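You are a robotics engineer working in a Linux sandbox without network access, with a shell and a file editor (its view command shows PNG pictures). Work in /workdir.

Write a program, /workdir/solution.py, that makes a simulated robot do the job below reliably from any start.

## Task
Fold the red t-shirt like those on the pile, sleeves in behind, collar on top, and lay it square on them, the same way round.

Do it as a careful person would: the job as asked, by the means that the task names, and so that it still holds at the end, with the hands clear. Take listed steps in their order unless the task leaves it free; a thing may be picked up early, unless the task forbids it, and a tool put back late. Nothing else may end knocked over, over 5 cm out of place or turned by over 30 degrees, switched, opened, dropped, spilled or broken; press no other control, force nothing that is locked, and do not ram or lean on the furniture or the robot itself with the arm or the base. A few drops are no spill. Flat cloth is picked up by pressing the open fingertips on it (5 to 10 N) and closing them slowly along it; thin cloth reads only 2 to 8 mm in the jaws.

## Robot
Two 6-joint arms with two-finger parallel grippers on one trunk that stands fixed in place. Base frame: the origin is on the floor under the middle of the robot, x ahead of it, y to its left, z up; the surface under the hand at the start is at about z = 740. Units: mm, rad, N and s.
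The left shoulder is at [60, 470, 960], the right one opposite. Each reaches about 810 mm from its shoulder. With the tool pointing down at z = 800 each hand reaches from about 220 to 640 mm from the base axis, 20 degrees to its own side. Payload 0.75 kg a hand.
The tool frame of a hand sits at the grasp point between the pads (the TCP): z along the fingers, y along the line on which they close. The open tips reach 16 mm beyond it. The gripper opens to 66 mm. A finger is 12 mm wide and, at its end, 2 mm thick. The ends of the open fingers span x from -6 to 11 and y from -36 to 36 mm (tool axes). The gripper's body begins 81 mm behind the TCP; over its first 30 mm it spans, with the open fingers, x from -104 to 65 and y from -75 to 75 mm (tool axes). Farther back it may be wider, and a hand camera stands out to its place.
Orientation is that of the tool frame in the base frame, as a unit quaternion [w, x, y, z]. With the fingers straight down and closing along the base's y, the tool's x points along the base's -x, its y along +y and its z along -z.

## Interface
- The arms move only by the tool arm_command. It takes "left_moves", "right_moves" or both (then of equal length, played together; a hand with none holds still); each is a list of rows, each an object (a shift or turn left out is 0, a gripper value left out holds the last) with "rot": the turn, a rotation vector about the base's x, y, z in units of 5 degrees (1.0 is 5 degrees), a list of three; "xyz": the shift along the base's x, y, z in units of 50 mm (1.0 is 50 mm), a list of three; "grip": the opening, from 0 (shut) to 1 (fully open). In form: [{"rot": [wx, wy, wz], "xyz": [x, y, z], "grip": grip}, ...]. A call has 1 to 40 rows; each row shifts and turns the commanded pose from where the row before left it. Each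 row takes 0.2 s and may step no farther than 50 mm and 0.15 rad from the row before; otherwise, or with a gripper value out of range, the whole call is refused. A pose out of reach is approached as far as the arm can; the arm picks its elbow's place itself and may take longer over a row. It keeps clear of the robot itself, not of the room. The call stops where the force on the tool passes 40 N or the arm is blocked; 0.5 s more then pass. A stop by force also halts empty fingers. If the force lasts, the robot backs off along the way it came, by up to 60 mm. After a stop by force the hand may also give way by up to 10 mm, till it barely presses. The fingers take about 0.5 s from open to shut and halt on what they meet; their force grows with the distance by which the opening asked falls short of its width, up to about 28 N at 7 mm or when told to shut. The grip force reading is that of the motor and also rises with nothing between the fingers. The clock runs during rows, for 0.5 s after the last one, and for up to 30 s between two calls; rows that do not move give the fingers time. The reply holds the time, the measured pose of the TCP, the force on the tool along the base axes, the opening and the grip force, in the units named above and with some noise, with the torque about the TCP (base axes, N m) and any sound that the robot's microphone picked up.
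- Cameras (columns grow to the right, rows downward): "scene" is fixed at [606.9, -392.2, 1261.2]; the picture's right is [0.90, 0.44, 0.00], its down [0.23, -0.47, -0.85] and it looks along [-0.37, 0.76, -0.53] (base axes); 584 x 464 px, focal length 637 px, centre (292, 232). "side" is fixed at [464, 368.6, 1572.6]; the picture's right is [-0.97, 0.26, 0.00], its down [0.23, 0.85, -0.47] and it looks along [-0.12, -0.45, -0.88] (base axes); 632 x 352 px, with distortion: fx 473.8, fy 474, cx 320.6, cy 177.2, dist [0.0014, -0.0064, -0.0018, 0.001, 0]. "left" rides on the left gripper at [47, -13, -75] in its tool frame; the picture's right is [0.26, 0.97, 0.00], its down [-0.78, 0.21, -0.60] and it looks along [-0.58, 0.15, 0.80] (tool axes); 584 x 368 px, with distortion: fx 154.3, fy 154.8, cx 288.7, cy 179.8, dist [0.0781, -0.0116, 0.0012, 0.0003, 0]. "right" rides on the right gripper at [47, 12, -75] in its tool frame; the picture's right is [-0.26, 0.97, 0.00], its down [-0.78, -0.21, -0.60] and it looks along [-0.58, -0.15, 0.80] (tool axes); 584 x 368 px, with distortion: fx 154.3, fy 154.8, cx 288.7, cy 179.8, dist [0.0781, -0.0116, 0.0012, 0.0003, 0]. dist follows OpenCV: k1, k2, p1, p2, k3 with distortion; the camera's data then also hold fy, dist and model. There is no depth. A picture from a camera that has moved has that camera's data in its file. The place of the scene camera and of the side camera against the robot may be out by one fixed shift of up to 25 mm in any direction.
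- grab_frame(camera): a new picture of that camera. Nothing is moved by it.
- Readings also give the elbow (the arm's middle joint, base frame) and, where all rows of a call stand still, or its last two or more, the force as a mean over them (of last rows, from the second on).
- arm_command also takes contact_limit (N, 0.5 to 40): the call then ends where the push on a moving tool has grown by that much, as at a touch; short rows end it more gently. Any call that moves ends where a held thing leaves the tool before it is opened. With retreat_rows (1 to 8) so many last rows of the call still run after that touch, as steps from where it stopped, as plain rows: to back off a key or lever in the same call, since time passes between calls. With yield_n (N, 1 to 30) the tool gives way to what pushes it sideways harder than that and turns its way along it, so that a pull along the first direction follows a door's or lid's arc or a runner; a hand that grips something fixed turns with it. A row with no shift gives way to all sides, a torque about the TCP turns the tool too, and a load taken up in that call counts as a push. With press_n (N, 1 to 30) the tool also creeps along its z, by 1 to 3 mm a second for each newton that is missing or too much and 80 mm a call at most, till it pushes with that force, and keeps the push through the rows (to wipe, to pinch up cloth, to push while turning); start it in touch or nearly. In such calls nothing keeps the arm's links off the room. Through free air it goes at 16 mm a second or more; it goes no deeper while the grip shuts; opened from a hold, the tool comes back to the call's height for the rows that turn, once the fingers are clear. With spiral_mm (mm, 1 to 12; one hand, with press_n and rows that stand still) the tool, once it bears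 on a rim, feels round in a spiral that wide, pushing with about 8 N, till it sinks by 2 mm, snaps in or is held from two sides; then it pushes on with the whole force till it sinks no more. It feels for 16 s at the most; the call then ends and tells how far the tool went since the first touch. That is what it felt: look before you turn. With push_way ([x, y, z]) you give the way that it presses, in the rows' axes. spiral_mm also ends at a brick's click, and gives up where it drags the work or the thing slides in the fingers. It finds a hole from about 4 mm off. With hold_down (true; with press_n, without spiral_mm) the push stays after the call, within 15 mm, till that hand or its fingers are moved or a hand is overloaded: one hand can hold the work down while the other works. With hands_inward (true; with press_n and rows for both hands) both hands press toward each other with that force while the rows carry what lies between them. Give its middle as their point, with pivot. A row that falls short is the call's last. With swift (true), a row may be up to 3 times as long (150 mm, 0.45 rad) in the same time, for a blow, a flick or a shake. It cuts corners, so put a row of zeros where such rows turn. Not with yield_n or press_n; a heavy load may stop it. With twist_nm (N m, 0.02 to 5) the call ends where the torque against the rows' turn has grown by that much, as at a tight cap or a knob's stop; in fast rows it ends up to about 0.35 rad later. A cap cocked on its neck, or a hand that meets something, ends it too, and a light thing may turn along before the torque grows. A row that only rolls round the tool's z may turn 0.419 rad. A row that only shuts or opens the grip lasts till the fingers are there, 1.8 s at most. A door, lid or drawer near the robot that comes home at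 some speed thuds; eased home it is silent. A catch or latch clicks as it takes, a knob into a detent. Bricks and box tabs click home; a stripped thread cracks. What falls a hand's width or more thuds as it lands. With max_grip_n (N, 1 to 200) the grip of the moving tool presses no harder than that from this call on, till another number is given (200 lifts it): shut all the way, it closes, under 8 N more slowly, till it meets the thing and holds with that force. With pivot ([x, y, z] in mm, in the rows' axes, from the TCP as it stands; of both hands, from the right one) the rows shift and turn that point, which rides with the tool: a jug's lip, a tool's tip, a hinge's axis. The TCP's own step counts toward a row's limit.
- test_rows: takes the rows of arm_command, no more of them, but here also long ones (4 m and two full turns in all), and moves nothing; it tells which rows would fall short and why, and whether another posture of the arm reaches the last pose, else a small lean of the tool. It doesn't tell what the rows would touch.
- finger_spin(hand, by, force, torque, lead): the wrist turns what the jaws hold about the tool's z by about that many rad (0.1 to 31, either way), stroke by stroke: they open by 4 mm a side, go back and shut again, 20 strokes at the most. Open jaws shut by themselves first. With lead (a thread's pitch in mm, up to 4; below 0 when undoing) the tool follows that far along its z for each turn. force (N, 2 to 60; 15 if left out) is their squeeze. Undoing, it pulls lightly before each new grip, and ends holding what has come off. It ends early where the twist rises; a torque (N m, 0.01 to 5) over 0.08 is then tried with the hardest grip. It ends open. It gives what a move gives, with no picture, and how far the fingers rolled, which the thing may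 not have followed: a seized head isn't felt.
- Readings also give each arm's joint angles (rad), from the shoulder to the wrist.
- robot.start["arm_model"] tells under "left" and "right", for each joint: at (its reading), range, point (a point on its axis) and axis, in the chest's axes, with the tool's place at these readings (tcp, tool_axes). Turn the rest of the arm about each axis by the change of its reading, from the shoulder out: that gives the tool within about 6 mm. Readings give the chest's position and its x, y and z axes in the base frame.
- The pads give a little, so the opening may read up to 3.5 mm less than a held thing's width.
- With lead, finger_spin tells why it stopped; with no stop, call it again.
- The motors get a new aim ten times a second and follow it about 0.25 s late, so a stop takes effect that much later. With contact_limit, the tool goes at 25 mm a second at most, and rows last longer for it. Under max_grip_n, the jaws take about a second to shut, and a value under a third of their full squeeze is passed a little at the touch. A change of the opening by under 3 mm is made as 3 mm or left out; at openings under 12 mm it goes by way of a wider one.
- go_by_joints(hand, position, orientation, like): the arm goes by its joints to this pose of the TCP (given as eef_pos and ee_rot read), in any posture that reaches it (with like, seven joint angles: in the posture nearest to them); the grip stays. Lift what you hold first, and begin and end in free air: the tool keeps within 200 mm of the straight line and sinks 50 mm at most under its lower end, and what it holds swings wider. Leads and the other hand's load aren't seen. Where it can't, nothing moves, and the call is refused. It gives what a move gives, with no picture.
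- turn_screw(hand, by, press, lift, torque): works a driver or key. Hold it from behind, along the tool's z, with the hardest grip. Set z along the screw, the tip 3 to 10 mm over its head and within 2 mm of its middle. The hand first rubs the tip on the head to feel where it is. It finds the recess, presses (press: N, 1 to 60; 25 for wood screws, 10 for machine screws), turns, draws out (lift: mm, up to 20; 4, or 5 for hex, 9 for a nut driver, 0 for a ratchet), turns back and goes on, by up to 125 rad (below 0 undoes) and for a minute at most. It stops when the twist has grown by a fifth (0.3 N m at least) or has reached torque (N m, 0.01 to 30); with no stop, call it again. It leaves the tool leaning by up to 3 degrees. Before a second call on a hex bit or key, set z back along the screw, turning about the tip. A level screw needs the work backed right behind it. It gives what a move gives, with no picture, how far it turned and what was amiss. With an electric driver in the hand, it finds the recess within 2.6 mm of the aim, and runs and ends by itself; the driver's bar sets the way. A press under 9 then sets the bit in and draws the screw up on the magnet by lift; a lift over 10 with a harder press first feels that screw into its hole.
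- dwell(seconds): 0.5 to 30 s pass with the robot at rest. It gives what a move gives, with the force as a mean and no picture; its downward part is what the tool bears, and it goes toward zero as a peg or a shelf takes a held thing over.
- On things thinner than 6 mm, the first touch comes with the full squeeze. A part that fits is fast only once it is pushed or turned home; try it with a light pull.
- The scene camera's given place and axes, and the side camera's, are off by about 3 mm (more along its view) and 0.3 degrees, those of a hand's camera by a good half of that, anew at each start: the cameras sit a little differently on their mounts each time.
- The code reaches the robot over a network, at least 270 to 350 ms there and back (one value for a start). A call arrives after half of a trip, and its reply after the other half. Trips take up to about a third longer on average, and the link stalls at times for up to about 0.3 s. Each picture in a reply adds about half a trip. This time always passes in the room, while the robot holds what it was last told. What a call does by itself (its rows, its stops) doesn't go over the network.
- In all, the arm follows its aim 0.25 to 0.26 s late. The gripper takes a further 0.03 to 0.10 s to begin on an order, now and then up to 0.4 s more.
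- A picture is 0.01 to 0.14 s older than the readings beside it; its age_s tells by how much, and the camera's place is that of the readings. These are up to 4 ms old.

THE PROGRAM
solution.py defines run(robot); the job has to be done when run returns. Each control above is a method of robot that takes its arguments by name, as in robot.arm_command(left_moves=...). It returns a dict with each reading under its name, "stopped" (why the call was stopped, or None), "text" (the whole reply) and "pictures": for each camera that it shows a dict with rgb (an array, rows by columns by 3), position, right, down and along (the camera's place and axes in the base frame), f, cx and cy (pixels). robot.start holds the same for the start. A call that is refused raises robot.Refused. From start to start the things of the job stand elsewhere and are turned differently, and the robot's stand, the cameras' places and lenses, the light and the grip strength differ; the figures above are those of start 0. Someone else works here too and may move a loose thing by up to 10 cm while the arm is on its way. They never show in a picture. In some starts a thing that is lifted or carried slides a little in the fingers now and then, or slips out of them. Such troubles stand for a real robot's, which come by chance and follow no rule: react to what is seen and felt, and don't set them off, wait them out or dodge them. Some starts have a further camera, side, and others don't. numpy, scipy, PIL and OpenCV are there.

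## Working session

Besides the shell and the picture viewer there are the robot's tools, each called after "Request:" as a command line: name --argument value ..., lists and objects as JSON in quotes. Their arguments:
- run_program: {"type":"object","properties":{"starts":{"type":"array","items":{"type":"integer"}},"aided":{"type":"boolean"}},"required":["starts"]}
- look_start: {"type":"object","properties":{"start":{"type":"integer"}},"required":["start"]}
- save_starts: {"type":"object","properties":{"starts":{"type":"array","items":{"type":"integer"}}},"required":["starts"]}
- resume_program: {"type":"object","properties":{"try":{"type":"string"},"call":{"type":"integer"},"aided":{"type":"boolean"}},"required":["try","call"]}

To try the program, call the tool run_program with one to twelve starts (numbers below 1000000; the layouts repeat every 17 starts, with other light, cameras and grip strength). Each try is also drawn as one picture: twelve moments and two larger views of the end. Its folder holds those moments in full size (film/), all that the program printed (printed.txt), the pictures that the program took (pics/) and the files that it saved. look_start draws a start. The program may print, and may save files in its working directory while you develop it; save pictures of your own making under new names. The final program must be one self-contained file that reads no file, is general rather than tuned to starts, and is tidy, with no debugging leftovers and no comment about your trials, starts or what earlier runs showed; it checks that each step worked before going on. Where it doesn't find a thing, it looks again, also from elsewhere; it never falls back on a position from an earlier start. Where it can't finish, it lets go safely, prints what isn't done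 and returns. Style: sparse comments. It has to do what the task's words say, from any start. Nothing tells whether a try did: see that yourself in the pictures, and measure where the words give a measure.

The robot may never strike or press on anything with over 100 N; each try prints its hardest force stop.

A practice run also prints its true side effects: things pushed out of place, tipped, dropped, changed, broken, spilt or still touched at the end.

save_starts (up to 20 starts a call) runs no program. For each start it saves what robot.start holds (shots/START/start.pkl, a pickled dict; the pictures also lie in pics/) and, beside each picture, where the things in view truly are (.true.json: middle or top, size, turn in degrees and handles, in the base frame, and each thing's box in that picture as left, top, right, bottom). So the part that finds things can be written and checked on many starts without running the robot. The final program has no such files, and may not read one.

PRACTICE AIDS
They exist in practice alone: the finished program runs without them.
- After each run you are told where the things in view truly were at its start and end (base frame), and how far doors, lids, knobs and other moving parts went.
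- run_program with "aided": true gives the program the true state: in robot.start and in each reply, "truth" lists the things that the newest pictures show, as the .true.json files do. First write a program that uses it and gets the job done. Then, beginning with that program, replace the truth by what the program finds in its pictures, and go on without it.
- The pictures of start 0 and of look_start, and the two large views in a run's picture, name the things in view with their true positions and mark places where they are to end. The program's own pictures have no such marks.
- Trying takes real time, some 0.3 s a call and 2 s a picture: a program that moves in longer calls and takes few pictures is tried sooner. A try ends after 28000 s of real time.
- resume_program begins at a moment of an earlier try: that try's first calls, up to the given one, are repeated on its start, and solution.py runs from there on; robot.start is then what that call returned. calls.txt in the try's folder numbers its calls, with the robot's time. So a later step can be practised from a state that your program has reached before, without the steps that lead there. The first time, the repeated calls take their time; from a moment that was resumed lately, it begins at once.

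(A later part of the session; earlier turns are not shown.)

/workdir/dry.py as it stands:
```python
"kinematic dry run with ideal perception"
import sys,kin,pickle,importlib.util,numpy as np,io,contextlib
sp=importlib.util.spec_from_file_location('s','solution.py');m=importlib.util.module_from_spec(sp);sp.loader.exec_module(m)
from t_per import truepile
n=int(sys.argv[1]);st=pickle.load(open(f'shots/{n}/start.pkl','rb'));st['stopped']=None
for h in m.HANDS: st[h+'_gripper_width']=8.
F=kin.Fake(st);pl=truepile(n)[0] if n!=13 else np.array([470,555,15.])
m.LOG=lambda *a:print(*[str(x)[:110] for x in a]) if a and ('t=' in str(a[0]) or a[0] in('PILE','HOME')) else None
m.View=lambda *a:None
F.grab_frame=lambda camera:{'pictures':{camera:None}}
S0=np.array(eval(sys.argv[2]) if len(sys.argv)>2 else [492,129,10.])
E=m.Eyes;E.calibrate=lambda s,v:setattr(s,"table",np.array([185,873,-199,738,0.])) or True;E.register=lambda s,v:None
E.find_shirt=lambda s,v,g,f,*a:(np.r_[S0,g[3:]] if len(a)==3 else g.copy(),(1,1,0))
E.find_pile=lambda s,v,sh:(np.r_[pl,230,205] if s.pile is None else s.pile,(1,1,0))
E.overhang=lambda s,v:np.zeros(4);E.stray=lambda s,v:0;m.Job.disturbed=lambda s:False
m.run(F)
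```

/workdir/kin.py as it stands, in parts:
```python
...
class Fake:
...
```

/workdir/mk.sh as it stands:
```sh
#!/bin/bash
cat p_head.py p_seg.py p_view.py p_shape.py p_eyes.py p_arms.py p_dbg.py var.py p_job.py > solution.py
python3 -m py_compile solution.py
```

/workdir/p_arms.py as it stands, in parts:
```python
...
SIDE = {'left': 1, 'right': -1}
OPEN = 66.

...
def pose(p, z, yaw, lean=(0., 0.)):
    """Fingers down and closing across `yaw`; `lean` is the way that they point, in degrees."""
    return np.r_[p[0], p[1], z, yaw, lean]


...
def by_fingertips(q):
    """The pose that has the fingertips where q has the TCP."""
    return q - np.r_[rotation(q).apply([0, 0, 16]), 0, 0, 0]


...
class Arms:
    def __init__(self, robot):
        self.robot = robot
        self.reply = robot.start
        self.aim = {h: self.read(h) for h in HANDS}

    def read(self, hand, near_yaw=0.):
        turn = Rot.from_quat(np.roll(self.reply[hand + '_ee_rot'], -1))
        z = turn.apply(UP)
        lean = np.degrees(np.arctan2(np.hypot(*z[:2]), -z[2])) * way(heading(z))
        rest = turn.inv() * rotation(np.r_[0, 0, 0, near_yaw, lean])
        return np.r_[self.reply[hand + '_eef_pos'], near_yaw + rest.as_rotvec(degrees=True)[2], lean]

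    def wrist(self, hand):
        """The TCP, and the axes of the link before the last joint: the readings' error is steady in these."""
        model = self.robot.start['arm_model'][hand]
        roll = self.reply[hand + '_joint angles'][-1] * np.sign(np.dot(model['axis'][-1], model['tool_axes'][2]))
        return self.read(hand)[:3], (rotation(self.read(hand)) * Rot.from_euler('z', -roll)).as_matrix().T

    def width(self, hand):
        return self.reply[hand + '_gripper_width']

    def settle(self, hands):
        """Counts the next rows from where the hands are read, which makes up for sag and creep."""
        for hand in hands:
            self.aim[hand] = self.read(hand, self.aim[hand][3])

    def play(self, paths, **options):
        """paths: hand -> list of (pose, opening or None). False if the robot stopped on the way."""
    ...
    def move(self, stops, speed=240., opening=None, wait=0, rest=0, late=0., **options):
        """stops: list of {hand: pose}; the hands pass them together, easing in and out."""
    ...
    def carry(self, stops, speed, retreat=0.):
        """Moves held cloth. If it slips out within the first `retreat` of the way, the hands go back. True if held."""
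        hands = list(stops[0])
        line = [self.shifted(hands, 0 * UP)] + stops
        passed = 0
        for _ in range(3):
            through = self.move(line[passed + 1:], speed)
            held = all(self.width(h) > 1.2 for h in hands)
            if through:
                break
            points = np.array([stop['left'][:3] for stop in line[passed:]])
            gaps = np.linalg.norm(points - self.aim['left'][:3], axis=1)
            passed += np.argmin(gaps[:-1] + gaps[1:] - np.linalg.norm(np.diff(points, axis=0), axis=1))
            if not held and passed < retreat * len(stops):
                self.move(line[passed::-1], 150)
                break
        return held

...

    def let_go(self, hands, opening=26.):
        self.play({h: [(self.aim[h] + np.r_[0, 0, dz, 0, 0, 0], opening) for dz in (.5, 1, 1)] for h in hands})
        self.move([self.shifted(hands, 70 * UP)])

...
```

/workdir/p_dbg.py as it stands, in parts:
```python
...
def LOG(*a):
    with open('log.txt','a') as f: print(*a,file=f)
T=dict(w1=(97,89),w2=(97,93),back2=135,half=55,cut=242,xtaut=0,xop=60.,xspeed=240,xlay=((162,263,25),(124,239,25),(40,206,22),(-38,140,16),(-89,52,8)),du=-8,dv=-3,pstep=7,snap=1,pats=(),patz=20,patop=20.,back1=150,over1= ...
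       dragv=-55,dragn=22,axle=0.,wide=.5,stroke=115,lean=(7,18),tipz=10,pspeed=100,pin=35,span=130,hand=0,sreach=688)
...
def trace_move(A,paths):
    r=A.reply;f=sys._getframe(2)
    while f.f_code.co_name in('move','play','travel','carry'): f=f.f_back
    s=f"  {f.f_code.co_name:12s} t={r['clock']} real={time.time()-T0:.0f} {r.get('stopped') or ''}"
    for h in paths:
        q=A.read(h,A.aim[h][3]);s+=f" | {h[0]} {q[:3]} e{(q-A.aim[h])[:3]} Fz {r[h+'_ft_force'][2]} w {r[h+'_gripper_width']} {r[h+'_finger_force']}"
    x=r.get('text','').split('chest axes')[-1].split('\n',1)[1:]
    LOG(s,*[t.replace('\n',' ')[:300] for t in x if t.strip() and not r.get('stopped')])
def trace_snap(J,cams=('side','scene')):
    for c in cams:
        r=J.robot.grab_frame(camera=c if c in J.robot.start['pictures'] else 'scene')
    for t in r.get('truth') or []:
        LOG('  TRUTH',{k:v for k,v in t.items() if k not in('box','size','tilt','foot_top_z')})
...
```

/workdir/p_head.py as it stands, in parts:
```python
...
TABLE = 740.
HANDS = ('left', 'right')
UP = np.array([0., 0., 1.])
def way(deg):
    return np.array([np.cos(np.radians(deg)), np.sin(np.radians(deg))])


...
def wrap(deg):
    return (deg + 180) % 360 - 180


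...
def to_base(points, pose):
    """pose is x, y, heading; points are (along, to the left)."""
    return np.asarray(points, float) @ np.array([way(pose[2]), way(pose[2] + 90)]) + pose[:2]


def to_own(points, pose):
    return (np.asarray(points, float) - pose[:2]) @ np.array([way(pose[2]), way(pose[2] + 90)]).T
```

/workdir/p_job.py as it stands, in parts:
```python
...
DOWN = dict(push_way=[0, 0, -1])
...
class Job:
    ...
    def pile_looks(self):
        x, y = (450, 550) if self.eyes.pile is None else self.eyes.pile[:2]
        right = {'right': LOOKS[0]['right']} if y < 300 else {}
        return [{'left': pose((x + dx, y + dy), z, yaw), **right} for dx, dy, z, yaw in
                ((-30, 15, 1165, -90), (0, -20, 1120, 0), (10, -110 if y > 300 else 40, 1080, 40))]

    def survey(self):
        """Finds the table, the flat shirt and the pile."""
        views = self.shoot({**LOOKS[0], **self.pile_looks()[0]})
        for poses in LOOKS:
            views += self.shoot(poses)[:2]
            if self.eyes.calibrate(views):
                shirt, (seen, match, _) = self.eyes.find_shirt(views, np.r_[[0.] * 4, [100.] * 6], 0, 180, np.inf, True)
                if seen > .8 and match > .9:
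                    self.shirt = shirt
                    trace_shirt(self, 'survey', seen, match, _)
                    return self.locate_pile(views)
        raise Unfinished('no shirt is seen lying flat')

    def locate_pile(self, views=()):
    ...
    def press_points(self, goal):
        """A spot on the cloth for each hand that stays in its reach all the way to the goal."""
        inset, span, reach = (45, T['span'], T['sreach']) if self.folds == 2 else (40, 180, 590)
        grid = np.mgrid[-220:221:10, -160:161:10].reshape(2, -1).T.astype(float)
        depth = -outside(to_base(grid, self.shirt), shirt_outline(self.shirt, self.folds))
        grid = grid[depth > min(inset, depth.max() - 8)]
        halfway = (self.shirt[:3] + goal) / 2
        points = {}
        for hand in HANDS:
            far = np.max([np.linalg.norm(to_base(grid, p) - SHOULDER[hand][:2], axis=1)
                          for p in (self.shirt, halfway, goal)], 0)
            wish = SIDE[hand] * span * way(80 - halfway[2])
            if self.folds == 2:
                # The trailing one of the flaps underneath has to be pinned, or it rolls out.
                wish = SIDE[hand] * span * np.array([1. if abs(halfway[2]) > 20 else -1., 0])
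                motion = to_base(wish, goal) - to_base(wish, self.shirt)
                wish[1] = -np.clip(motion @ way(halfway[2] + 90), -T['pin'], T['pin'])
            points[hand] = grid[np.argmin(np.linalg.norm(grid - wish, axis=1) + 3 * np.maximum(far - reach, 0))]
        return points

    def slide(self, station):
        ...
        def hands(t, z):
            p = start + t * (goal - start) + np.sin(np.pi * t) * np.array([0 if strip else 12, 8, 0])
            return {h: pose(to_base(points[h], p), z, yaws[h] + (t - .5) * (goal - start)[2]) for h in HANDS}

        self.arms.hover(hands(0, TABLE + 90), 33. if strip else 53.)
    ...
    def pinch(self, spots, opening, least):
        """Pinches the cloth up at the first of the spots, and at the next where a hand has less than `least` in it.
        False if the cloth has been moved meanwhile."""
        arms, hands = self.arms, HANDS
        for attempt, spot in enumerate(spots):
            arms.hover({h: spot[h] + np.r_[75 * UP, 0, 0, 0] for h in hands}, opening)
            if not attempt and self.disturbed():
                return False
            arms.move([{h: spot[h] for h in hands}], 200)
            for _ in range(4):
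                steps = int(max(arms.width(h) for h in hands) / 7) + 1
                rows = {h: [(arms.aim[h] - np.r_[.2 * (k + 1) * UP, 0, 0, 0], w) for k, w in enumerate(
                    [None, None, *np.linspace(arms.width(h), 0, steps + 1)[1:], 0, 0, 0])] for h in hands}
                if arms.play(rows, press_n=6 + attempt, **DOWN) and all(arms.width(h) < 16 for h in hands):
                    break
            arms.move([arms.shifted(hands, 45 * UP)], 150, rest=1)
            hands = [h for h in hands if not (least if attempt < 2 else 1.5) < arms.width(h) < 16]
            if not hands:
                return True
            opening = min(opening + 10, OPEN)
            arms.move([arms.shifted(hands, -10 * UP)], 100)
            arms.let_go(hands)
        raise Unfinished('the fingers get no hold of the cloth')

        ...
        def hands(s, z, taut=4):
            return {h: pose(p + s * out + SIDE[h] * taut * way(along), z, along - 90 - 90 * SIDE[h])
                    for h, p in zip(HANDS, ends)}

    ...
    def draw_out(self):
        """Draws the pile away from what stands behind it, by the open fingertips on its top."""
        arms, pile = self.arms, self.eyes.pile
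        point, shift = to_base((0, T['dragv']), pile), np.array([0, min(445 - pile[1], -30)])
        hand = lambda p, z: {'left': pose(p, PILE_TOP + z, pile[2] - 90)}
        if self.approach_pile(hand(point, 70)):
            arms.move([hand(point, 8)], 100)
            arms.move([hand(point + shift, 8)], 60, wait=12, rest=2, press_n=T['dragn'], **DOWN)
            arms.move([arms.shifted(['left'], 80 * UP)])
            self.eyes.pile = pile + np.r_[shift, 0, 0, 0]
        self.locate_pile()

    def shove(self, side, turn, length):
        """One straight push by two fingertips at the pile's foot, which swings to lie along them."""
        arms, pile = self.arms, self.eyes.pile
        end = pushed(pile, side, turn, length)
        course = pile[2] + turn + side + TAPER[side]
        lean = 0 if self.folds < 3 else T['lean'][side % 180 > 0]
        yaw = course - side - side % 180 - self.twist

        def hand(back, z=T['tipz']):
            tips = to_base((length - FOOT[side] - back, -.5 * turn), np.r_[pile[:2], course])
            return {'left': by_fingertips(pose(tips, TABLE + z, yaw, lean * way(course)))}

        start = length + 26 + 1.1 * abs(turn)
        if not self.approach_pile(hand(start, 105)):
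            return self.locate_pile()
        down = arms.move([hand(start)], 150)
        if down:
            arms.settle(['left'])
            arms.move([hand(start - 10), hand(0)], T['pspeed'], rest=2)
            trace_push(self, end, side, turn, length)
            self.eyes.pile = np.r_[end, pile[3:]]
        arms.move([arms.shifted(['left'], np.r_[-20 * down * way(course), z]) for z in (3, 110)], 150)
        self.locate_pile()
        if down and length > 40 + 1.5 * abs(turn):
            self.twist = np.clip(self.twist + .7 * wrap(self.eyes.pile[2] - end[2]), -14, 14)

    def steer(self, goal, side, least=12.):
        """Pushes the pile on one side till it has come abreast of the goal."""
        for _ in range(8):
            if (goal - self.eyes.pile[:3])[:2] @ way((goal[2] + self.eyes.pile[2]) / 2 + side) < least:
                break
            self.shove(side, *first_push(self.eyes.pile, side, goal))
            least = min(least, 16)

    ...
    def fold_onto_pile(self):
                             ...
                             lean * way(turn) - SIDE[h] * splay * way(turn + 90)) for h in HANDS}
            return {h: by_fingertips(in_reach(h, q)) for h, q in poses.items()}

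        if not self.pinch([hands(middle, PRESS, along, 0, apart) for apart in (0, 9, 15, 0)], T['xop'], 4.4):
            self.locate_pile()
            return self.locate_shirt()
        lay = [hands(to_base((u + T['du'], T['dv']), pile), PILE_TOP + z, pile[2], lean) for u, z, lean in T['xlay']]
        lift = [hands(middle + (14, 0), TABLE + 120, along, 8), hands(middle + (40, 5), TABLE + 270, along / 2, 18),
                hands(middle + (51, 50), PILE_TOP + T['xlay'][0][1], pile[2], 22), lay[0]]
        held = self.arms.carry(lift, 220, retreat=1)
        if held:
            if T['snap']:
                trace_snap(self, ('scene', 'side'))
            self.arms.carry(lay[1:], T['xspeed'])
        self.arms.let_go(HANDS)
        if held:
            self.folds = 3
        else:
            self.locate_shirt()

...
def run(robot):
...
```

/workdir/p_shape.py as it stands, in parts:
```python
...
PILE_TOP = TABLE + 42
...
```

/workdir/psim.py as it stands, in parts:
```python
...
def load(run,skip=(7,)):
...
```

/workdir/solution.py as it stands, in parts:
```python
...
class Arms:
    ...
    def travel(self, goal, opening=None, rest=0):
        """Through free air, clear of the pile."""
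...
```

View /workdir/v/a.png

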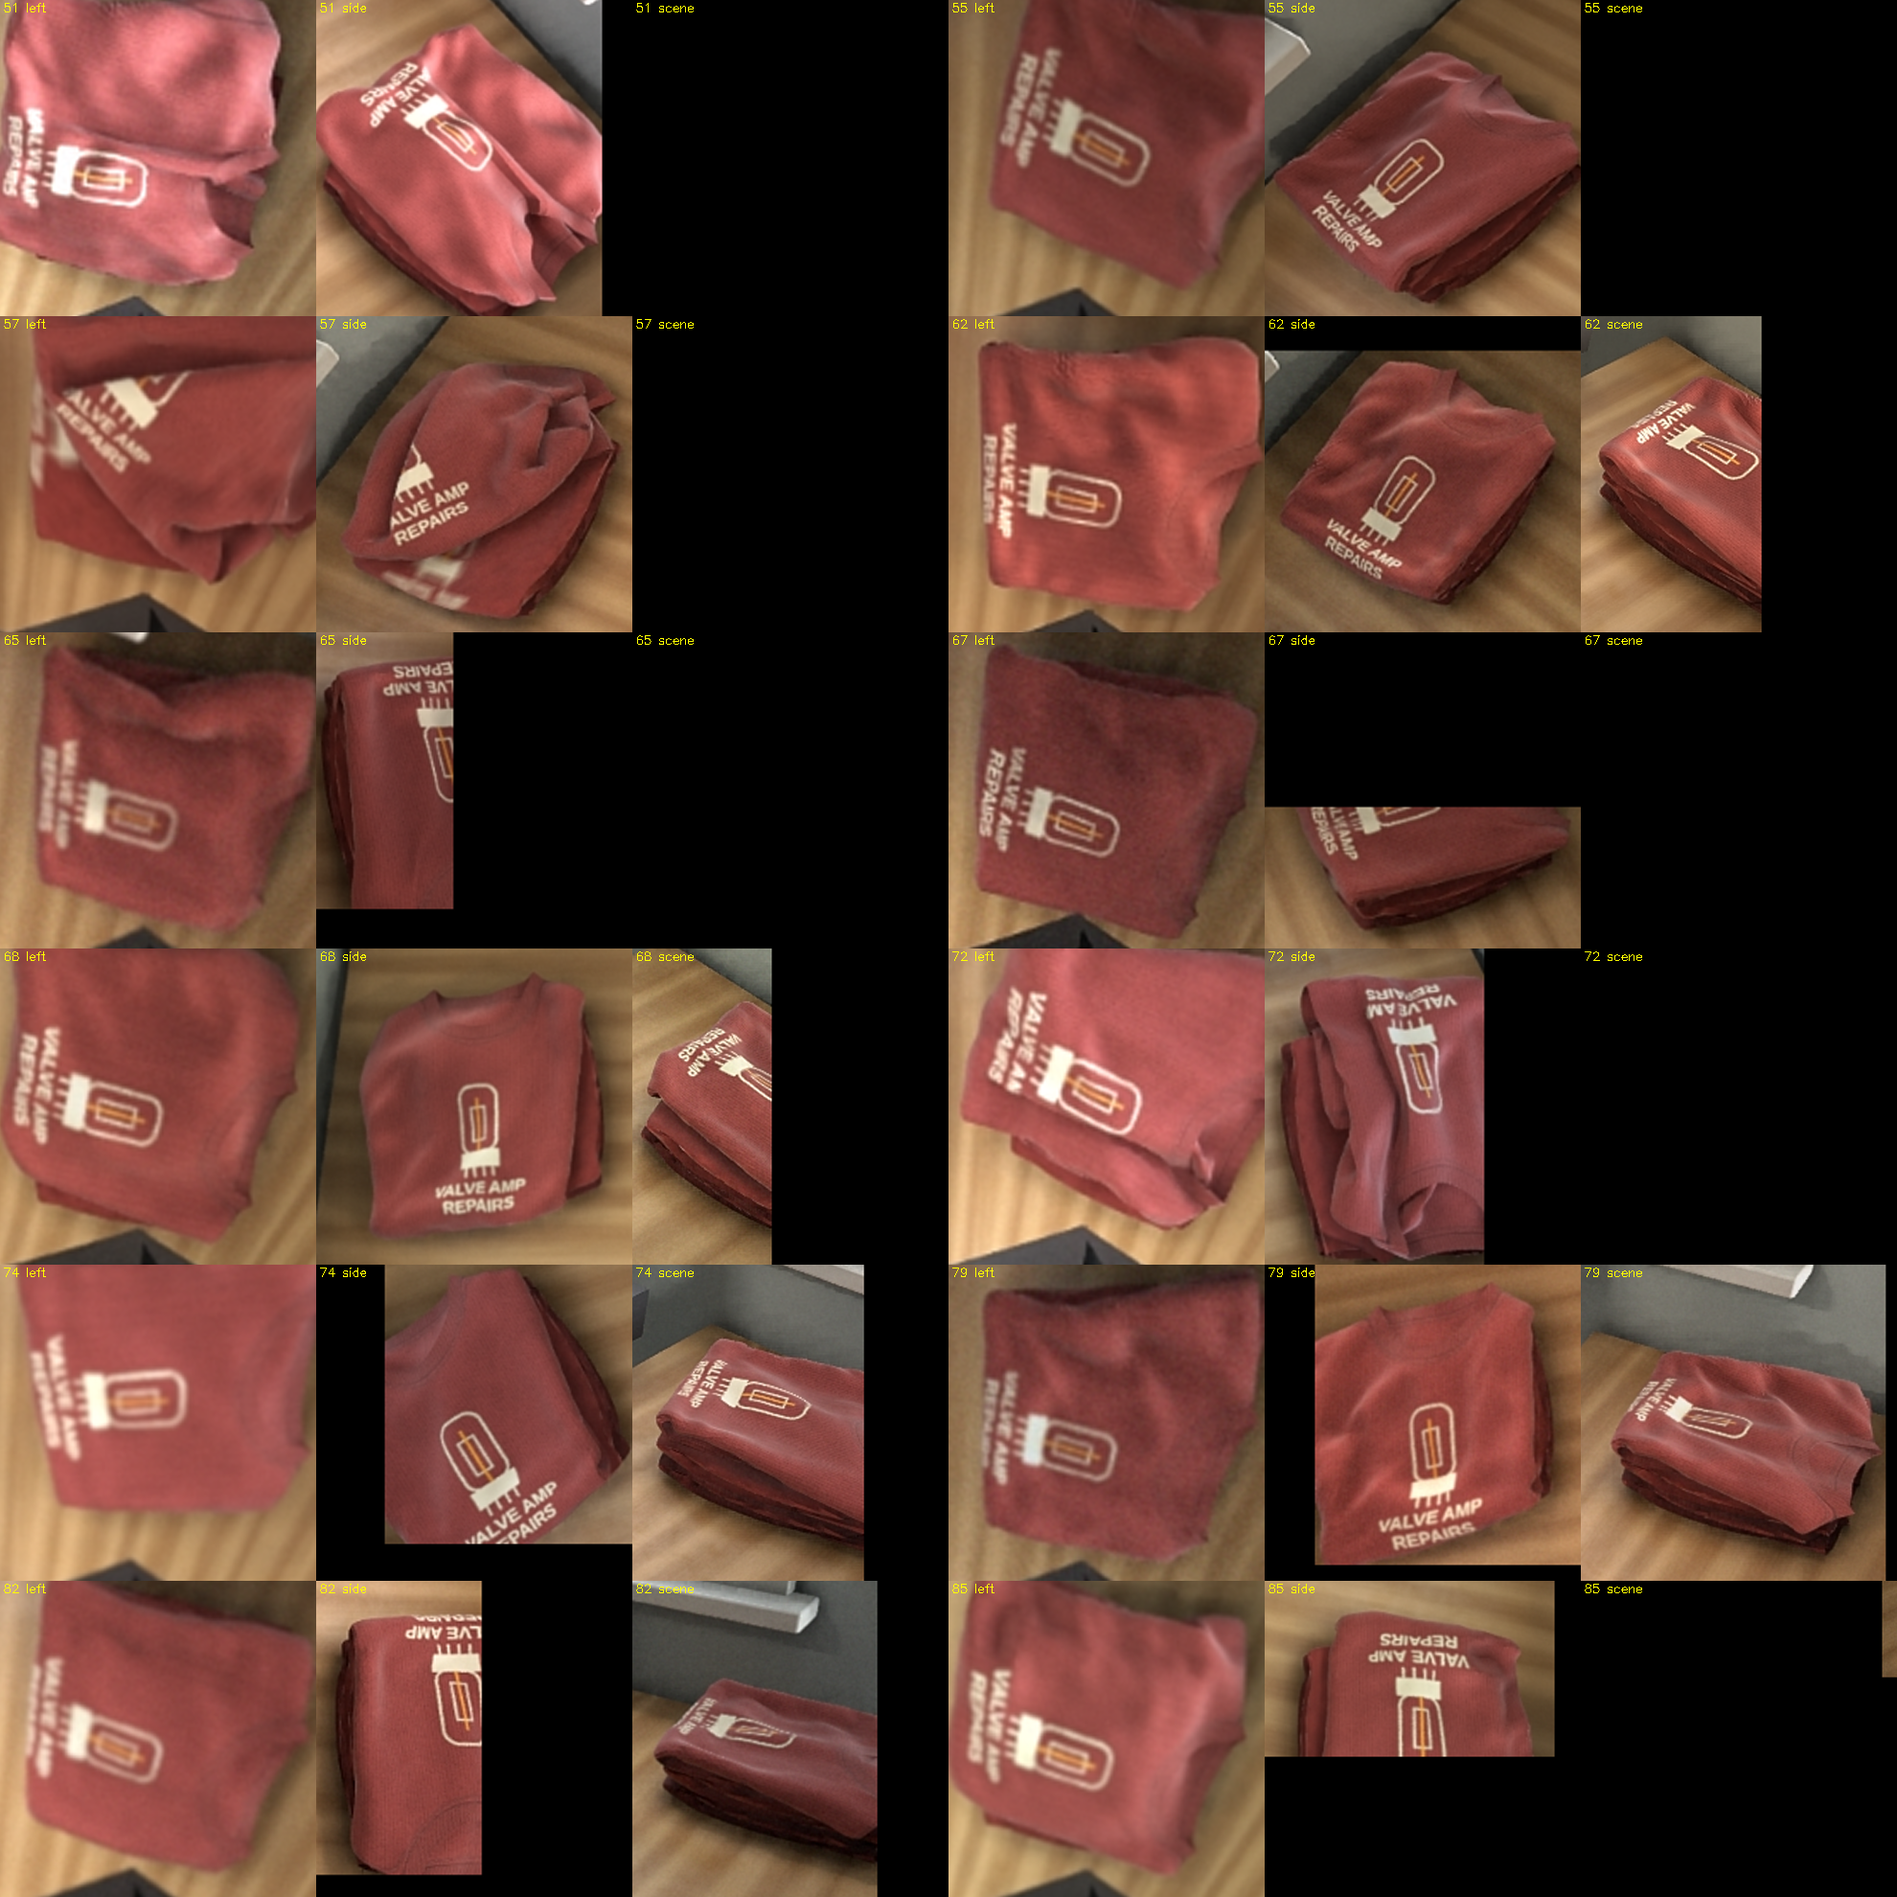

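```bash
cd /workdir && cp p_arms.py old_arms_026.py && python3 - <<'E'
import re
def sub(f,a,b):
    s=open(f).read();assert s.count(a)==1,(f,a,s.count(a));open(f,'w').write(s.replace(a,b))
sub('p_arms.py',"""        self.aim = {h: self.read(h) for h in HANDS}

""","""        self.aim = {h: self.read(h) for h in HANDS}
        self.error = {h: np.zeros(3) for h in HANDS}

""")
sub('p_arms.py',"""    def width(self, hand):""",'''    def level(self, poses):
        """The poses to ask for so that the hands truly point that way."""
        turns = {h: self.error[h] @ self.wrist(h)[1] for h in poses}
        return {h: poses[h] - (0, 0, 0, z, -y, x) for h, (x, y, z) in turns.items()}

    def width(self, hand):''')
J='p_job.py'
sub(J,"""                    self.shirt = shirt
""","""                    self.shirt = shirt
                    self.arms.error = {h: T['lev'] * self.eyes.mounts[h][:3] for h in HANDS}
                    LOG('ERR', self.arms.error)
""")
sub(J,"""(45, T['span'], T['sreach']) if self.folds == 2 else (40, 180, 590)""","""(45, T['span'], T['sreach']) if self.folds == 2 else (35, T['span0'], T['reach0'])""")
sub(J,"""way(80 - halfway[2])""","""way(T['ang0'] - halfway[2])""")
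sub(J,"""            return {h: pose(to_base(points[h], p), z, yaws[h] + (t - .5) * (goal - start)[2]) for h in HANDS}
""","""            turn = (t - .5) * (goal - start)[2]
            return self.arms.level({h: pose(to_base(points[h], p), z, yaws[h] + turn) for h in HANDS})
""")
sub(J,"""            arms.move([{h: spot[h] for h in hands}], 200)
            for _ in range(4):
                steps = int(max(arms.width(h) for h in hands) / 7) + 1
                rows = {h: [(arms.aim[h] - np.r_[.2 * (k + 1) * UP, 0, 0, 0], w) for k, w in enumerate(
                    [None, None, *np.linspace(arms.width(h), 0, steps + 1)[1:], 0, 0, 0])] for h in hands}
                if arms.play(rows, press_n=6 + attempt, **DOWN) and all(arms.width(h) < 16 for h in hands):
                    break
""","""            arms.move([arms.level({h: spot[h] for h in hands})], 200)
            arms.gather(hands, 6 + attempt)
""")
sub('p_arms.py',"""    def let_go(self""",'''    def gather(self, hands, force):
        """Presses the open fingertips on the cloth and shuts them slowly along it."""
        for _ in range(3):
            widest = max(self.width(h) for h in hands)
            openings = [None, None, *np.linspace(widest, 0, int(widest / 7) + 2)[1:]] if widest > 16 else []
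            rows = {h: [(self.aim[h] - np.r_[.2 * (k + 1) * UP, 0, 0, 0], w) for k, w in enumerate(openings + [0] * 3)]
                    for h in hands}
            if self.play(rows, press_n=force, **DOWN) and all(self.width(h) < 16 for h in hands):
                return
        self.play({h: [(self.aim[h], 0)] * 3 for h in hands})

    def let_go(self''')
sub('p_arms.py',"""through = self.move(line[passed + 1:], speed)""","""through = self.move(line[passed + 1:], speed, opening=0.)""")
sub(J,"""hand = lambda p, z: {'left': pose(p, PILE_TOP + z, pile[2] - 90)}""","""hand = lambda p, z: arms.level({'left': pose(p, PILE_TOP + z, pile[2] - 90)})""")
sub(J,"""        lean = 0 if self.folds < 3 else T['lean'][side % 180 > 0]
""","""        lean = T['lean'][self.folds == 3][side]
""")
sub(J,"""            return {'left': by_fingertips(pose(tips, TABLE + z, yaw, lean * way(course)))}""","""            return arms.level({'left': by_fingertips(pose(tips, TABLE + z, yaw, lean * way(course)))})""")
sub(J,"""arms.move([hand(start - 10), hand(0)], T['pspeed'], rest=2)""","""arms.move([hand(start - 10), hand(0, T['tipz'] + T['rise'])], T['pspeed'], rest=2)""")
sub(J,"""        if down and length > 40 + 1.5 * abs(turn):
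            self.twist = np.clip(self.twist + .7 * wrap(self.eyes.pile[2] - end[2]), -14, 14)
""","""        if down and length > 50 and abs(turn) < 10:
            self.twist = np.clip(self.twist + .4 * wrap(self.eyes.pile[2] - end[2]), -6, 6)
""")
sub(J,"""        self.locate_pile()
        self.steer(np.r_[to_base((min(460 - self.home[0], 0), 0), self.home), self.home[2]], 90)
        self.steer(self.home, 0 if self.eyes.pile[0] > 425 else 180, least=20)
        off = self.eyes.pile[:3] - self.home
        LOG('HOME', self.home, off)
""","""        before = self.eyes.pile
        self.locate_pile()
        # The new shirt shifts the middle of the pile's outline a little.
        home = np.r_[to_base(np.clip(to_own(self.eyes.pile[:2], before), -12, 12), self.home), self.home[2]]
        self.steer(np.r_[to_base((min(T['xm'] - home[0], 0), 0), home), home[2]], 90)
        self.steer(home, 0 if self.eyes.pile[0] > T['xt'] and self.eyes.pile[0] < home[0] or self.eyes.pile[0] > 440 else 180, least=20)
        off = self.eyes.pile[:3] - home
        LOG('HOME', self.home, home, off)
""")
sub(J,"""                hands(middle + (51, 50), PILE_TOP + T['xlay'][0][1], pile[2], 22), lay[0]]""","""                hands(middle + (51, 50), PILE_TOP + T['xlay'][0][1], pile[2], 22), lay[0]]""")
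sub(J,"""            if T['snap']:
                trace_snap(self, ('scene', 'side'))
            self.arms.carry(lay[1:], T['xspeed'])""","""            self.arms.settle(HANDS)
            if T['snap']:
                trace_snap(self, ('scene', 'side'))
            self.arms.carry(lay[1:], T['xspeed'])""")
s=open('p_dbg.py').read()
a=s.index('T=dict(');b=s.index('T0=')
s=s[:a]+"""T=dict(w1=(97,91),w2=(98,95),back1=150,over1=45,back2=135,over2=20,half=55,cut=242,xtaut=0,xop=60.,xspeed=240,
       xlay=((162,263,25),(124,221,25),(40,187,22),(-38,120,16),(-89,31,8)),du=-6,dv=1,snap=1,
       dragv=-55,dragn=22,lean=({-90:8,90:0,180:0,0:0},{90:18,-90:18,0:7,180:7}),tipz=10,rise=3,pspeed=90,pin=35,span=130,sreach=688,
       lev=1.,span0=224,reach0=635,ang0=88,xm=450,xt=405)
"""+s[b:]
open('p_dbg.py','w').write(s)
sub('p_dbg.py',"('move','play','travel','carry')","('move','play','travel','carry','gather')")
sub('dry.py',"m.run(F)","E.__init__=lambda s:s.__dict__.update(mounts={h:np.zeros(6) for h in m.HANDS},table=None,pile=None)\nm.run(F)")
sub('dry.py',"[492,129,10.]","[514,132,10.]")
E
grep -n "xlay\|DOWN =" p_job.py | head; sed -i '/^DOWN = /d' p_job.py; sed -i 's/^OPEN = 66.$/OPEN = 66.\nDOWN = dict(push_way=[0, 0, -1])/' p_arms.py; ./mk.sh; for n in 0 2 12 14; do echo == $n; python3 dry.py $n 2>&1 | grep '!!!!\|short\|HOME\|Error\|Trace' | head -12; done; python3 dry.py 0 | grep -B2 "slide" | head -30; grep -h "fold_onto" runs/02[46]*/log.txt | sed 's/Fz[^|]*//g' | cut -c1-200 | head -40
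```

```text
3:DOWN = dict(push_way=[0, 0, -1])
315:        lay = [hands(to_base((u + T['du'], T['dv']), pile), PILE_TOP + z, pile[2], lean) for u, z, lean in T['xlay']]
317:                hands(middle + (51, 50), PILE_TOP + T['xlay'][0][1], pile[2], 22), lay[0]]
== 0
HOME [463. 547.  18.] [463. 547.  18.] [-14.2  -4.4  -6.9]
== 2
HOME [375. 581.   7.] [375. 581.   7.] [-0.2 -0.  -1.5]
== 12
HOME [533. 557.   9.] [533. 557.   9.] [-0.1  1.  -5.6]
== 14
HOME [491. 593.   2.] [491. 593.   2.] [-0.   0.6 -2.3]
   [left] rows 4 ikerr 0.0 dq 0.05 clear 71 reach 590 q4 -0.00..-0.00 q5 1.09..1.18 q6 -2.01..-2.01 
   [right] rows 4 ikerr 0.0 dq 0.06 clear 78 reach 545 q4 0.00..0.00 q5 1.09..1.22 q6 0.84..0.84 
  slide        t=12.6 real=0  | l [668.7 291.3 752. ] e[0. 0. 0.] Fz 0.0 w 8.0 0.1 | r [357.5 -17.5 752. ] e[-
   [left] rows 18 ikerr 0.0 dq 0.26 clear 50 reach 591 q4 -0.00..0.00 q5 0.54..1.31 q6 -1.99..-0.11 
   [right] rows 18 ikerr 0.0 dq 0.15 clear 69 reach 591 q4 -0.00..0.00 q5 1.05..1.31 q6 -0.97..0.81 
  slide        t=17.1 real=0  | l [305.9 248.1 752. ] e[-0.  0.  0.] Fz 0.0 w 8.0 0.1 | r [574.1 -98.6 752. ] 
   [left] rows 5 ikerr 0.0 dq 0.10 clear 50 reach 341 q4 -0.00..-0.00 q5 0.56..0.83 q6 -0.11..-0.11 
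   [right] rows 5 ikerr 0.0 dq 0.05 clear 76 reach 591 q4 -0.00..-0.00 q5 1.09..1.23 q6 -0.97..-0.97 
  slide        t=18.9 real=0  | l [305.9 248.1 842. ] e[-0.  0.  0.] Fz 0.0 w 8.0 0.1 | r [574.1 -98.6 842. ] 
--
   [left] rows 4 ikerr 0.0 dq 0.07 clear 78 reach 452 q4 0.00..0.00 q5 0.80..0.97 q6 1.64..1.64 
   [right] rows 4 ikerr 0.0 dq 0.06 clear 78 reach 586 q4 0.00..0.00 q5 1.28..1.41 q6 -0.05..-0.05 
  slide        t=68.8 real=0  | l [375.9 152.5 752. ] e[-0. -0.  0.] Fz 0.0 w 8.0 0.1 | r [466.7 -53.  752. ] 
   [left] rows 19 ikerr 0.0 dq 0.20 clear 40 reach 592 q4 0.00..0.00 q5 0.79..1.27 q6 -0.03..1.64 
   [right] rows 19 ikerr 0.0 dq 0.16 clear 57 reach 583 q4 0.00..0.00 q5 0.81..1.28 q6 -0.05..1.83 
  slide        t=73.4 real=0  | l [528.9 -32.6 752. ] e[-0.1  0.   0. ] Fz 0.0 w 8.0 0.1 | r [313.2 -95.3 752.
   [left] rows 5 ikerr 0.0 dq 0.05 clear 48 reach 591 q4 0.00..0.00 q5 0.80..0.91 q6 -0.03..-0.03 
   [right] rows 5 ikerr 0.0 dq 0.07 clear 57 reach 459 q4 0.00..0.00 q5 0.83..1.03 q6 1.83..1.83 
  slide        t=75.3 real=0  | l [528.9 -32.6 842. ] e[0. 0. 0.] Fz 0.0 w 8.0 0.1 | r [313.2 -95.3 842. ] e[0
  fold_onto_pile t=243.4 real=1402  | l [ 509.   241.3 1020.9] e[  0.6  -2.9 -23.1] | r [ 514.3  116.1 1025.1] e[  1.4  -4.2 -18.9] 
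  fold_onto_pile t=247.2 real=1445  | l [261.2 237.7 835. ] e[-1.4  2.4  1. ] | r [269.7 108.2 828.2] e[ 2.6 -3.1 -5.8] 
  fold_onto_pile t=204.2 real=1146  | l [ 514.8  226.1 1020.2] e[  1.6  -2.8 -23.8] | r [ 512.4  118.6 1026.4] e[  1.9  -0.4 -17.6] 
  fold_onto_pile t=208.0 real=1202  | l [268.2 234.4 833.5] e[ 0.9 -0.6 -0.5] | r [267.  124.2 829.3] e[ 2.4 -0.9 -4.7] 
  fold_onto_pile t=232.2 real=1266  | l [ 501.6  224.4 1021.3] e[  1.6  -2.6 -22.7] | r [ 480.3   86.1 1029.2] e[ -1.1  -2.1 -14.8] 
  fold_onto_pile t=236.0 real=1325  | l [256.2 261.  834.9] e[0.1 1.4 0.9] | r [239.5 116.5 828.1] e[ 1.9 -4.4 -5.9] 
  fold_onto_pile t=246.2 real=1285  | l [ 509.4  237.9 1023.5] e[  0.3  -1.8 -20.5] | r [ 510.8  126.5 1024.9] e[ -0.8  -3.2 -19.1] 
  fold_onto_pile t=250.3 real=1357  | l [262.4 235.5 835.6] e[-0.8  1.3  1.6] | r [265.8 121.  826.3] e[ 0.1 -3.2 -7.7] 
  fold_onto_pile t=218.6 real=1351  | l [ 510.4  246.3 1021.9] e[  0.5  -2.2 -22.1] | r [ 506.6  104.3 1029.3] e[  0.7  -4.3 -14.7] 
  fold_onto_pile t=222.5 real=1394  | l [264.1 255.1 835.3] e[ 0.1 -0.4  1.3] | r [262.4 110.7 827.3] e[ 2.4 -4.9 -6.7] 
  fold_onto_pile t=219.3 real=1162  | l [ 509.7  241.  1021. ] e[  0.8  -0.7 -23. ] | r [ 511.6  114.8 1026.7] e[  0.9  -2.9 -17.3] 
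  fold_onto_pile t=223.1 real=1225  | l [265.6 240.3 833.7] e[ 2.7  2.2 -0.3] | r [267.4 111.7 830. ] e[ 2.7 -2.4 -4. ] 
  fold_onto_pile t=203.5 real=1121  | l [ 509.   203.1 1018.6] e[ -0.   -1.5 -25.4] | r [ 492.9   91.9 1027.1] e[ -1.3  -3.7 -16.9] 
  fold_onto_pile t=207.0 real=1177  | l [265.8 240.7 833.2] e[ 0.5  2.9 -0.8] | r [250.7 126.2 829.9] e[ 0.3 -2.6 -4.1] 
  fold_onto_pile t=209.8 real=1268  | l [ 509.4  229.6 1021.7] e[  0.6  -2.4 -22.3] | r [ 492.6   89.1 1029.6] e[ -0.5  -3.8 -14.4] 
  fold_onto_pile t=213.6 real=1321  | l [264.3 260.5 834. ] e[-0.   0.9  0. ] | r [249.9 117.1 830.1] e[ 1.2 -3.3 -3.9] 
  fold_onto_pile t=255.2 real=1343  | l [ 509.6  246.  1021.8] e[  0.6  -2.1 -22.2] | r [ 513.4  104.9 1028. ] e[ -0.2  -3.3 -16. ] 
  fold_onto_pile t=259.2 real=1395  | l [263.  241.4 832.9] e[-0.2  1.4 -1.1] | r [269.1  97.  829.5] e[ 1.3 -3.1 -4.5] 
  fold_onto_pile t=262.9 real=1342  | l [ 513.   240.5 1024. ] e[  2.1  -2.  -20. ] | r [ 514.3  115.8 1028.5] e[  0.7  -2.8 -15.5] 
  fold_onto_pile t=267.1 real=1393  | l [266.7 238.7 834.1] e[1.8 1.6 0.1] | r [269.2 110.8 830. ] e[ 1.5 -2.3 -4. ] 
  fold_onto_pile t=234.1 real=1329  | l [ 512.3  236.3 1021.4] e[  1.4  -1.3 -22.6] | r [ 513.5  126.3 1027.4] e[ -1.1  -1.4 -16.6] 
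  fold_onto_pile t=237.9 real=1378  | l [266.9 231.3 836.7] e[1.9 2.1 2.7] | r [270.  117.3 828.4] e[ 1.2 -1.9 -5.6] 
  fold_onto_pile t=240.8 real=1264  | l [ 512.8  236.7 1023.3] e[  1.1  -3.3 -20.7] | r [ 513.8  111.4 1029.4] e[ -1.   -4.7 -14.6] 
  fold_onto_pile t=245.1 real=1334  | l [265.3 234.2 834.2] e[-0.5  0.3  0.2] | r [270.4 105.  829.3] e[ 1.6 -5.  -4.7] 
  fold_onto_pile t=285.5 real=1713  | l [ 508.7  230.6 1019.4] e[ -0.7  -2.8 -24.3] | r [ 506.5  114.6 1017.3] e[ -1.1  -3.3 -19. ] 
  fold_onto_pile t=289.6 real=1862  | l [261.9 230.6 834. ] e[-1.   1.1  0. ] | r [266.1 116.6 826.9] e[ 1.4 -2.5 -7.1] 
  fold_onto_pile t=219.6 real=1199  | l [ 509.8  210.4 1022.4] e[  2.   -2.8 -21.3] | r [ 490.6   99.2 1021.4] e[  0.3  -0.3 -17.3] 
  fold_onto_pile t=224.3 real=1259  | l [264.  247.4 835. ] e[0.6 1.6 1. ] | r [251.9 134.4 827.5] e[ 3.  -2.  -6.5] 
  fold_onto_pile t=195.4 real=993  | l [ 515.4  230.1 1036.4] e[ 5.5 -7.6 -7.3] | r [ 509.4  123.2 1034.4] e[ 4.1  1.1 -1.7] 
  fold_onto_pile t=199.1 real=1033  | l [268.4 235.7 852.3] e[ 5.  -4.3 18.3] | r [266.2 130.9 840.2] e[3.7 1.3 6.2] 
  fold_onto_pile t=225.1 real=1246  | l [ 506.9  211.3 1022.5] e[ -0.1  -4.5 -21.2] | r [ 489.3   98.9 1020.2] e[ -3.3  -2.7 -18.2] 
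  fold_onto_pile t=228.9 real=1298  | l [261.4 243.5 834. ] e[-0.4  2.2  0. ] | r [253.5 128.1 831.4] e[ 3.1 -3.4 -2.6] 
  fold_onto_pile t=234.5 real=1203  | l [ 510.7  236.9 1024.3] e[  0.7  -2.2 -19.4] | r [ 506.6  119.9 1018.3] e[ -1.6  -3.5 -17.5] 
  fold_onto_pile t=238.4 real=1254  | l [264.6 235.7 835.2] e[1.1 0.8 1.2] | r [266.7 121.3 829.7] e[ 1.3 -3.2 -4.3] 
  fold_onto_pile t=261.9 real=1401  | l [ 514.5  231.7 1023.4] e[  0.3  -4.1 -20.3] | r [ 510.3  118.  1018.9] e[ -0.5  -2.1 -16.9] 
  fold_onto_pile t=265.6 real=1445  | l [269.3 234.6 834.8] e[ 1.7 -0.4  0.8] | r [271.1 121.8 830.5] e[ 3.  -2.8 -3.5] 
  fold_onto_pile t=255.8 real=1478  | l [ 509.5  231.7 1019.5] e[ -2.6  -1.8 -24.2] | r [ 508.4  112.6 1018.1] e[ -1.5  -5.4 -18.2] 
  fold_onto_pile t=259.7 real=1522  | l [262.7 231.5 830.8] e[-2.9  1.1 -3.2] | r [270.3 114.  828.7] e[ 3.3 -6.  -5.3] 
  fold_onto_pile t=305.9 real=1839  | l [ 496.8  206.2 1017.9] e[ -0.4  -0.4 -25.8] | r [ 478.5   89.  1019.7] e[ -0.4  -4.6 -19.9] 
  fold_onto_pile t=309.7 real=1977  | l [252.7 243.1 832.2] e[-0.5  1.3 -1.8] | r [240.  127.4 824. ] e[  2.5  -5.1 -10. ] 
```

```bash
cd /workdir && python3 - <<'E'
def sub(f,a,b):
    s=open(f).read();assert s.count(a)==1,(f,a,s.count(a));open(f,'w').write(s.replace(a,b))
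sub('p_job.py',"""        self.steer(home, 0 if self.eyes.pile[0] > T['xt'] and self.eyes.pile[0] < home[0] or self.eyes.pile[0] > 440 else 180, least=20)
""","""        if self.eyes.pile[0] > T['xt']:
            self.steer(home, 0, least=20)
        if self.eyes.pile[0] < 440:
            self.steer(home, 180, least=20)
""")
sub('p_dbg.py',"du=-6,dv=1","du=-6,dv=-1")
E
./mk.sh; cat > dry2.py <<'E'
import sys,kin,pickle,importlib.util,numpy as np,io,contextlib
sp=importlib.util.spec_from_file_location('s','solution.py');m=importlib.util.module_from_spec(sp);sp.loader.exec_module(m)
m.LOG=lambda *a:None;m.Job.disturbed=lambda s:False;m.Job.locate_pile=lambda s:None
for side,xs in((0,(385,395,405,415,425)),(180,(430,440,450,460,470))):
 for x in xs:
  out=[]
  for y,a,t in((540,18,0),(540,0,0),(590,0,0),(560,10,12),(560,10,-12)):
    st=pickle.load(open('shots/0/start.pkl','rb'));st['stopped']=None
    F=kin.Fake(st);J=m.Job(F);J.folds=3;J.eyes.pile=np.r_[x,y,a,223,207.];b=io.StringIO()
    with contextlib.redirect_stdout(io.StringIO()): J.arms.travel(J.pile_looks()[0])
    with contextlib.redirect_stdout(b): J.shove(side,t,40)
    L=[l.split() for l in b.getvalue().split('\n') if 'rows' in l]
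    out.append((max(float(l[4]) for l in L),min(float(l[8]) for l in L),min(float(l[10]) for l in L)))
  print(side,x,out)
E
python3 dry2.py
```

```text
0 385 [(0.0, -0.0, 187.0), (0.0, -7.0, 192.0), (0.0, -7.0, 216.0), (0.0, -5.0, 182.0), (0.0, -7.0, 197.0)]
0 395 [(0.0, 5.0, 196.0), (0.0, -1.0, 200.0), (0.0, -1.0, 223.0), (0.0, 5.0, 190.0), (0.0, -7.0, 204.0)]
0 405 [(0.0, 5.0, 205.0), (0.0, 5.0, 208.0), (0.0, 5.0, 230.0), (0.0, 5.0, 199.0), (0.0, -4.0, 212.0)]
0 415 [(0.0, 14.0, 213.0), (0.0, 13.0, 217.0), (0.0, 13.0, 238.0), (0.0, 8.0, 208.0), (0.0, 5.0, 219.0)]
0 425 [(0.0, 24.0, 222.0), (0.0, 23.0, 225.0), (0.0, 23.0, 246.0), (0.0, 18.0, 217.0), (0.0, 9.0, 227.0)]
180 430 [(0.0, 65.0, 529.0), (0.0, 92.0, 528.0), (0.0, 65.0, 537.0), (0.0, 23.0, 533.0), (0.0, 92.0, 529.0)]
180 440 [(0.0, 65.0, 539.0), (0.0, 92.0, 538.0), (0.0, 65.0, 547.0), (0.0, 23.0, 542.0), (0.0, 86.0, 539.0)]
180 450 [(0.0, 65.0, 548.0), (0.0, 88.0, 548.0), (0.0, 65.0, 556.0), (0.0, 24.0, 551.0), (0.0, 77.0, 549.0)]
180 460 [(0.0, 65.0, 558.0), (0.0, 78.0, 557.0), (0.0, 66.0, 566.0), (0.0, 26.0, 561.0), (0.0, 74.0, 558.0)]
180 470 [(0.0, 66.0, 567.0), (0.0, 74.0, 567.0), (0.0, 67.0, 575.0), (0.0, 27.0, 570.0), (0.0, 70.0, 568.0)]
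```

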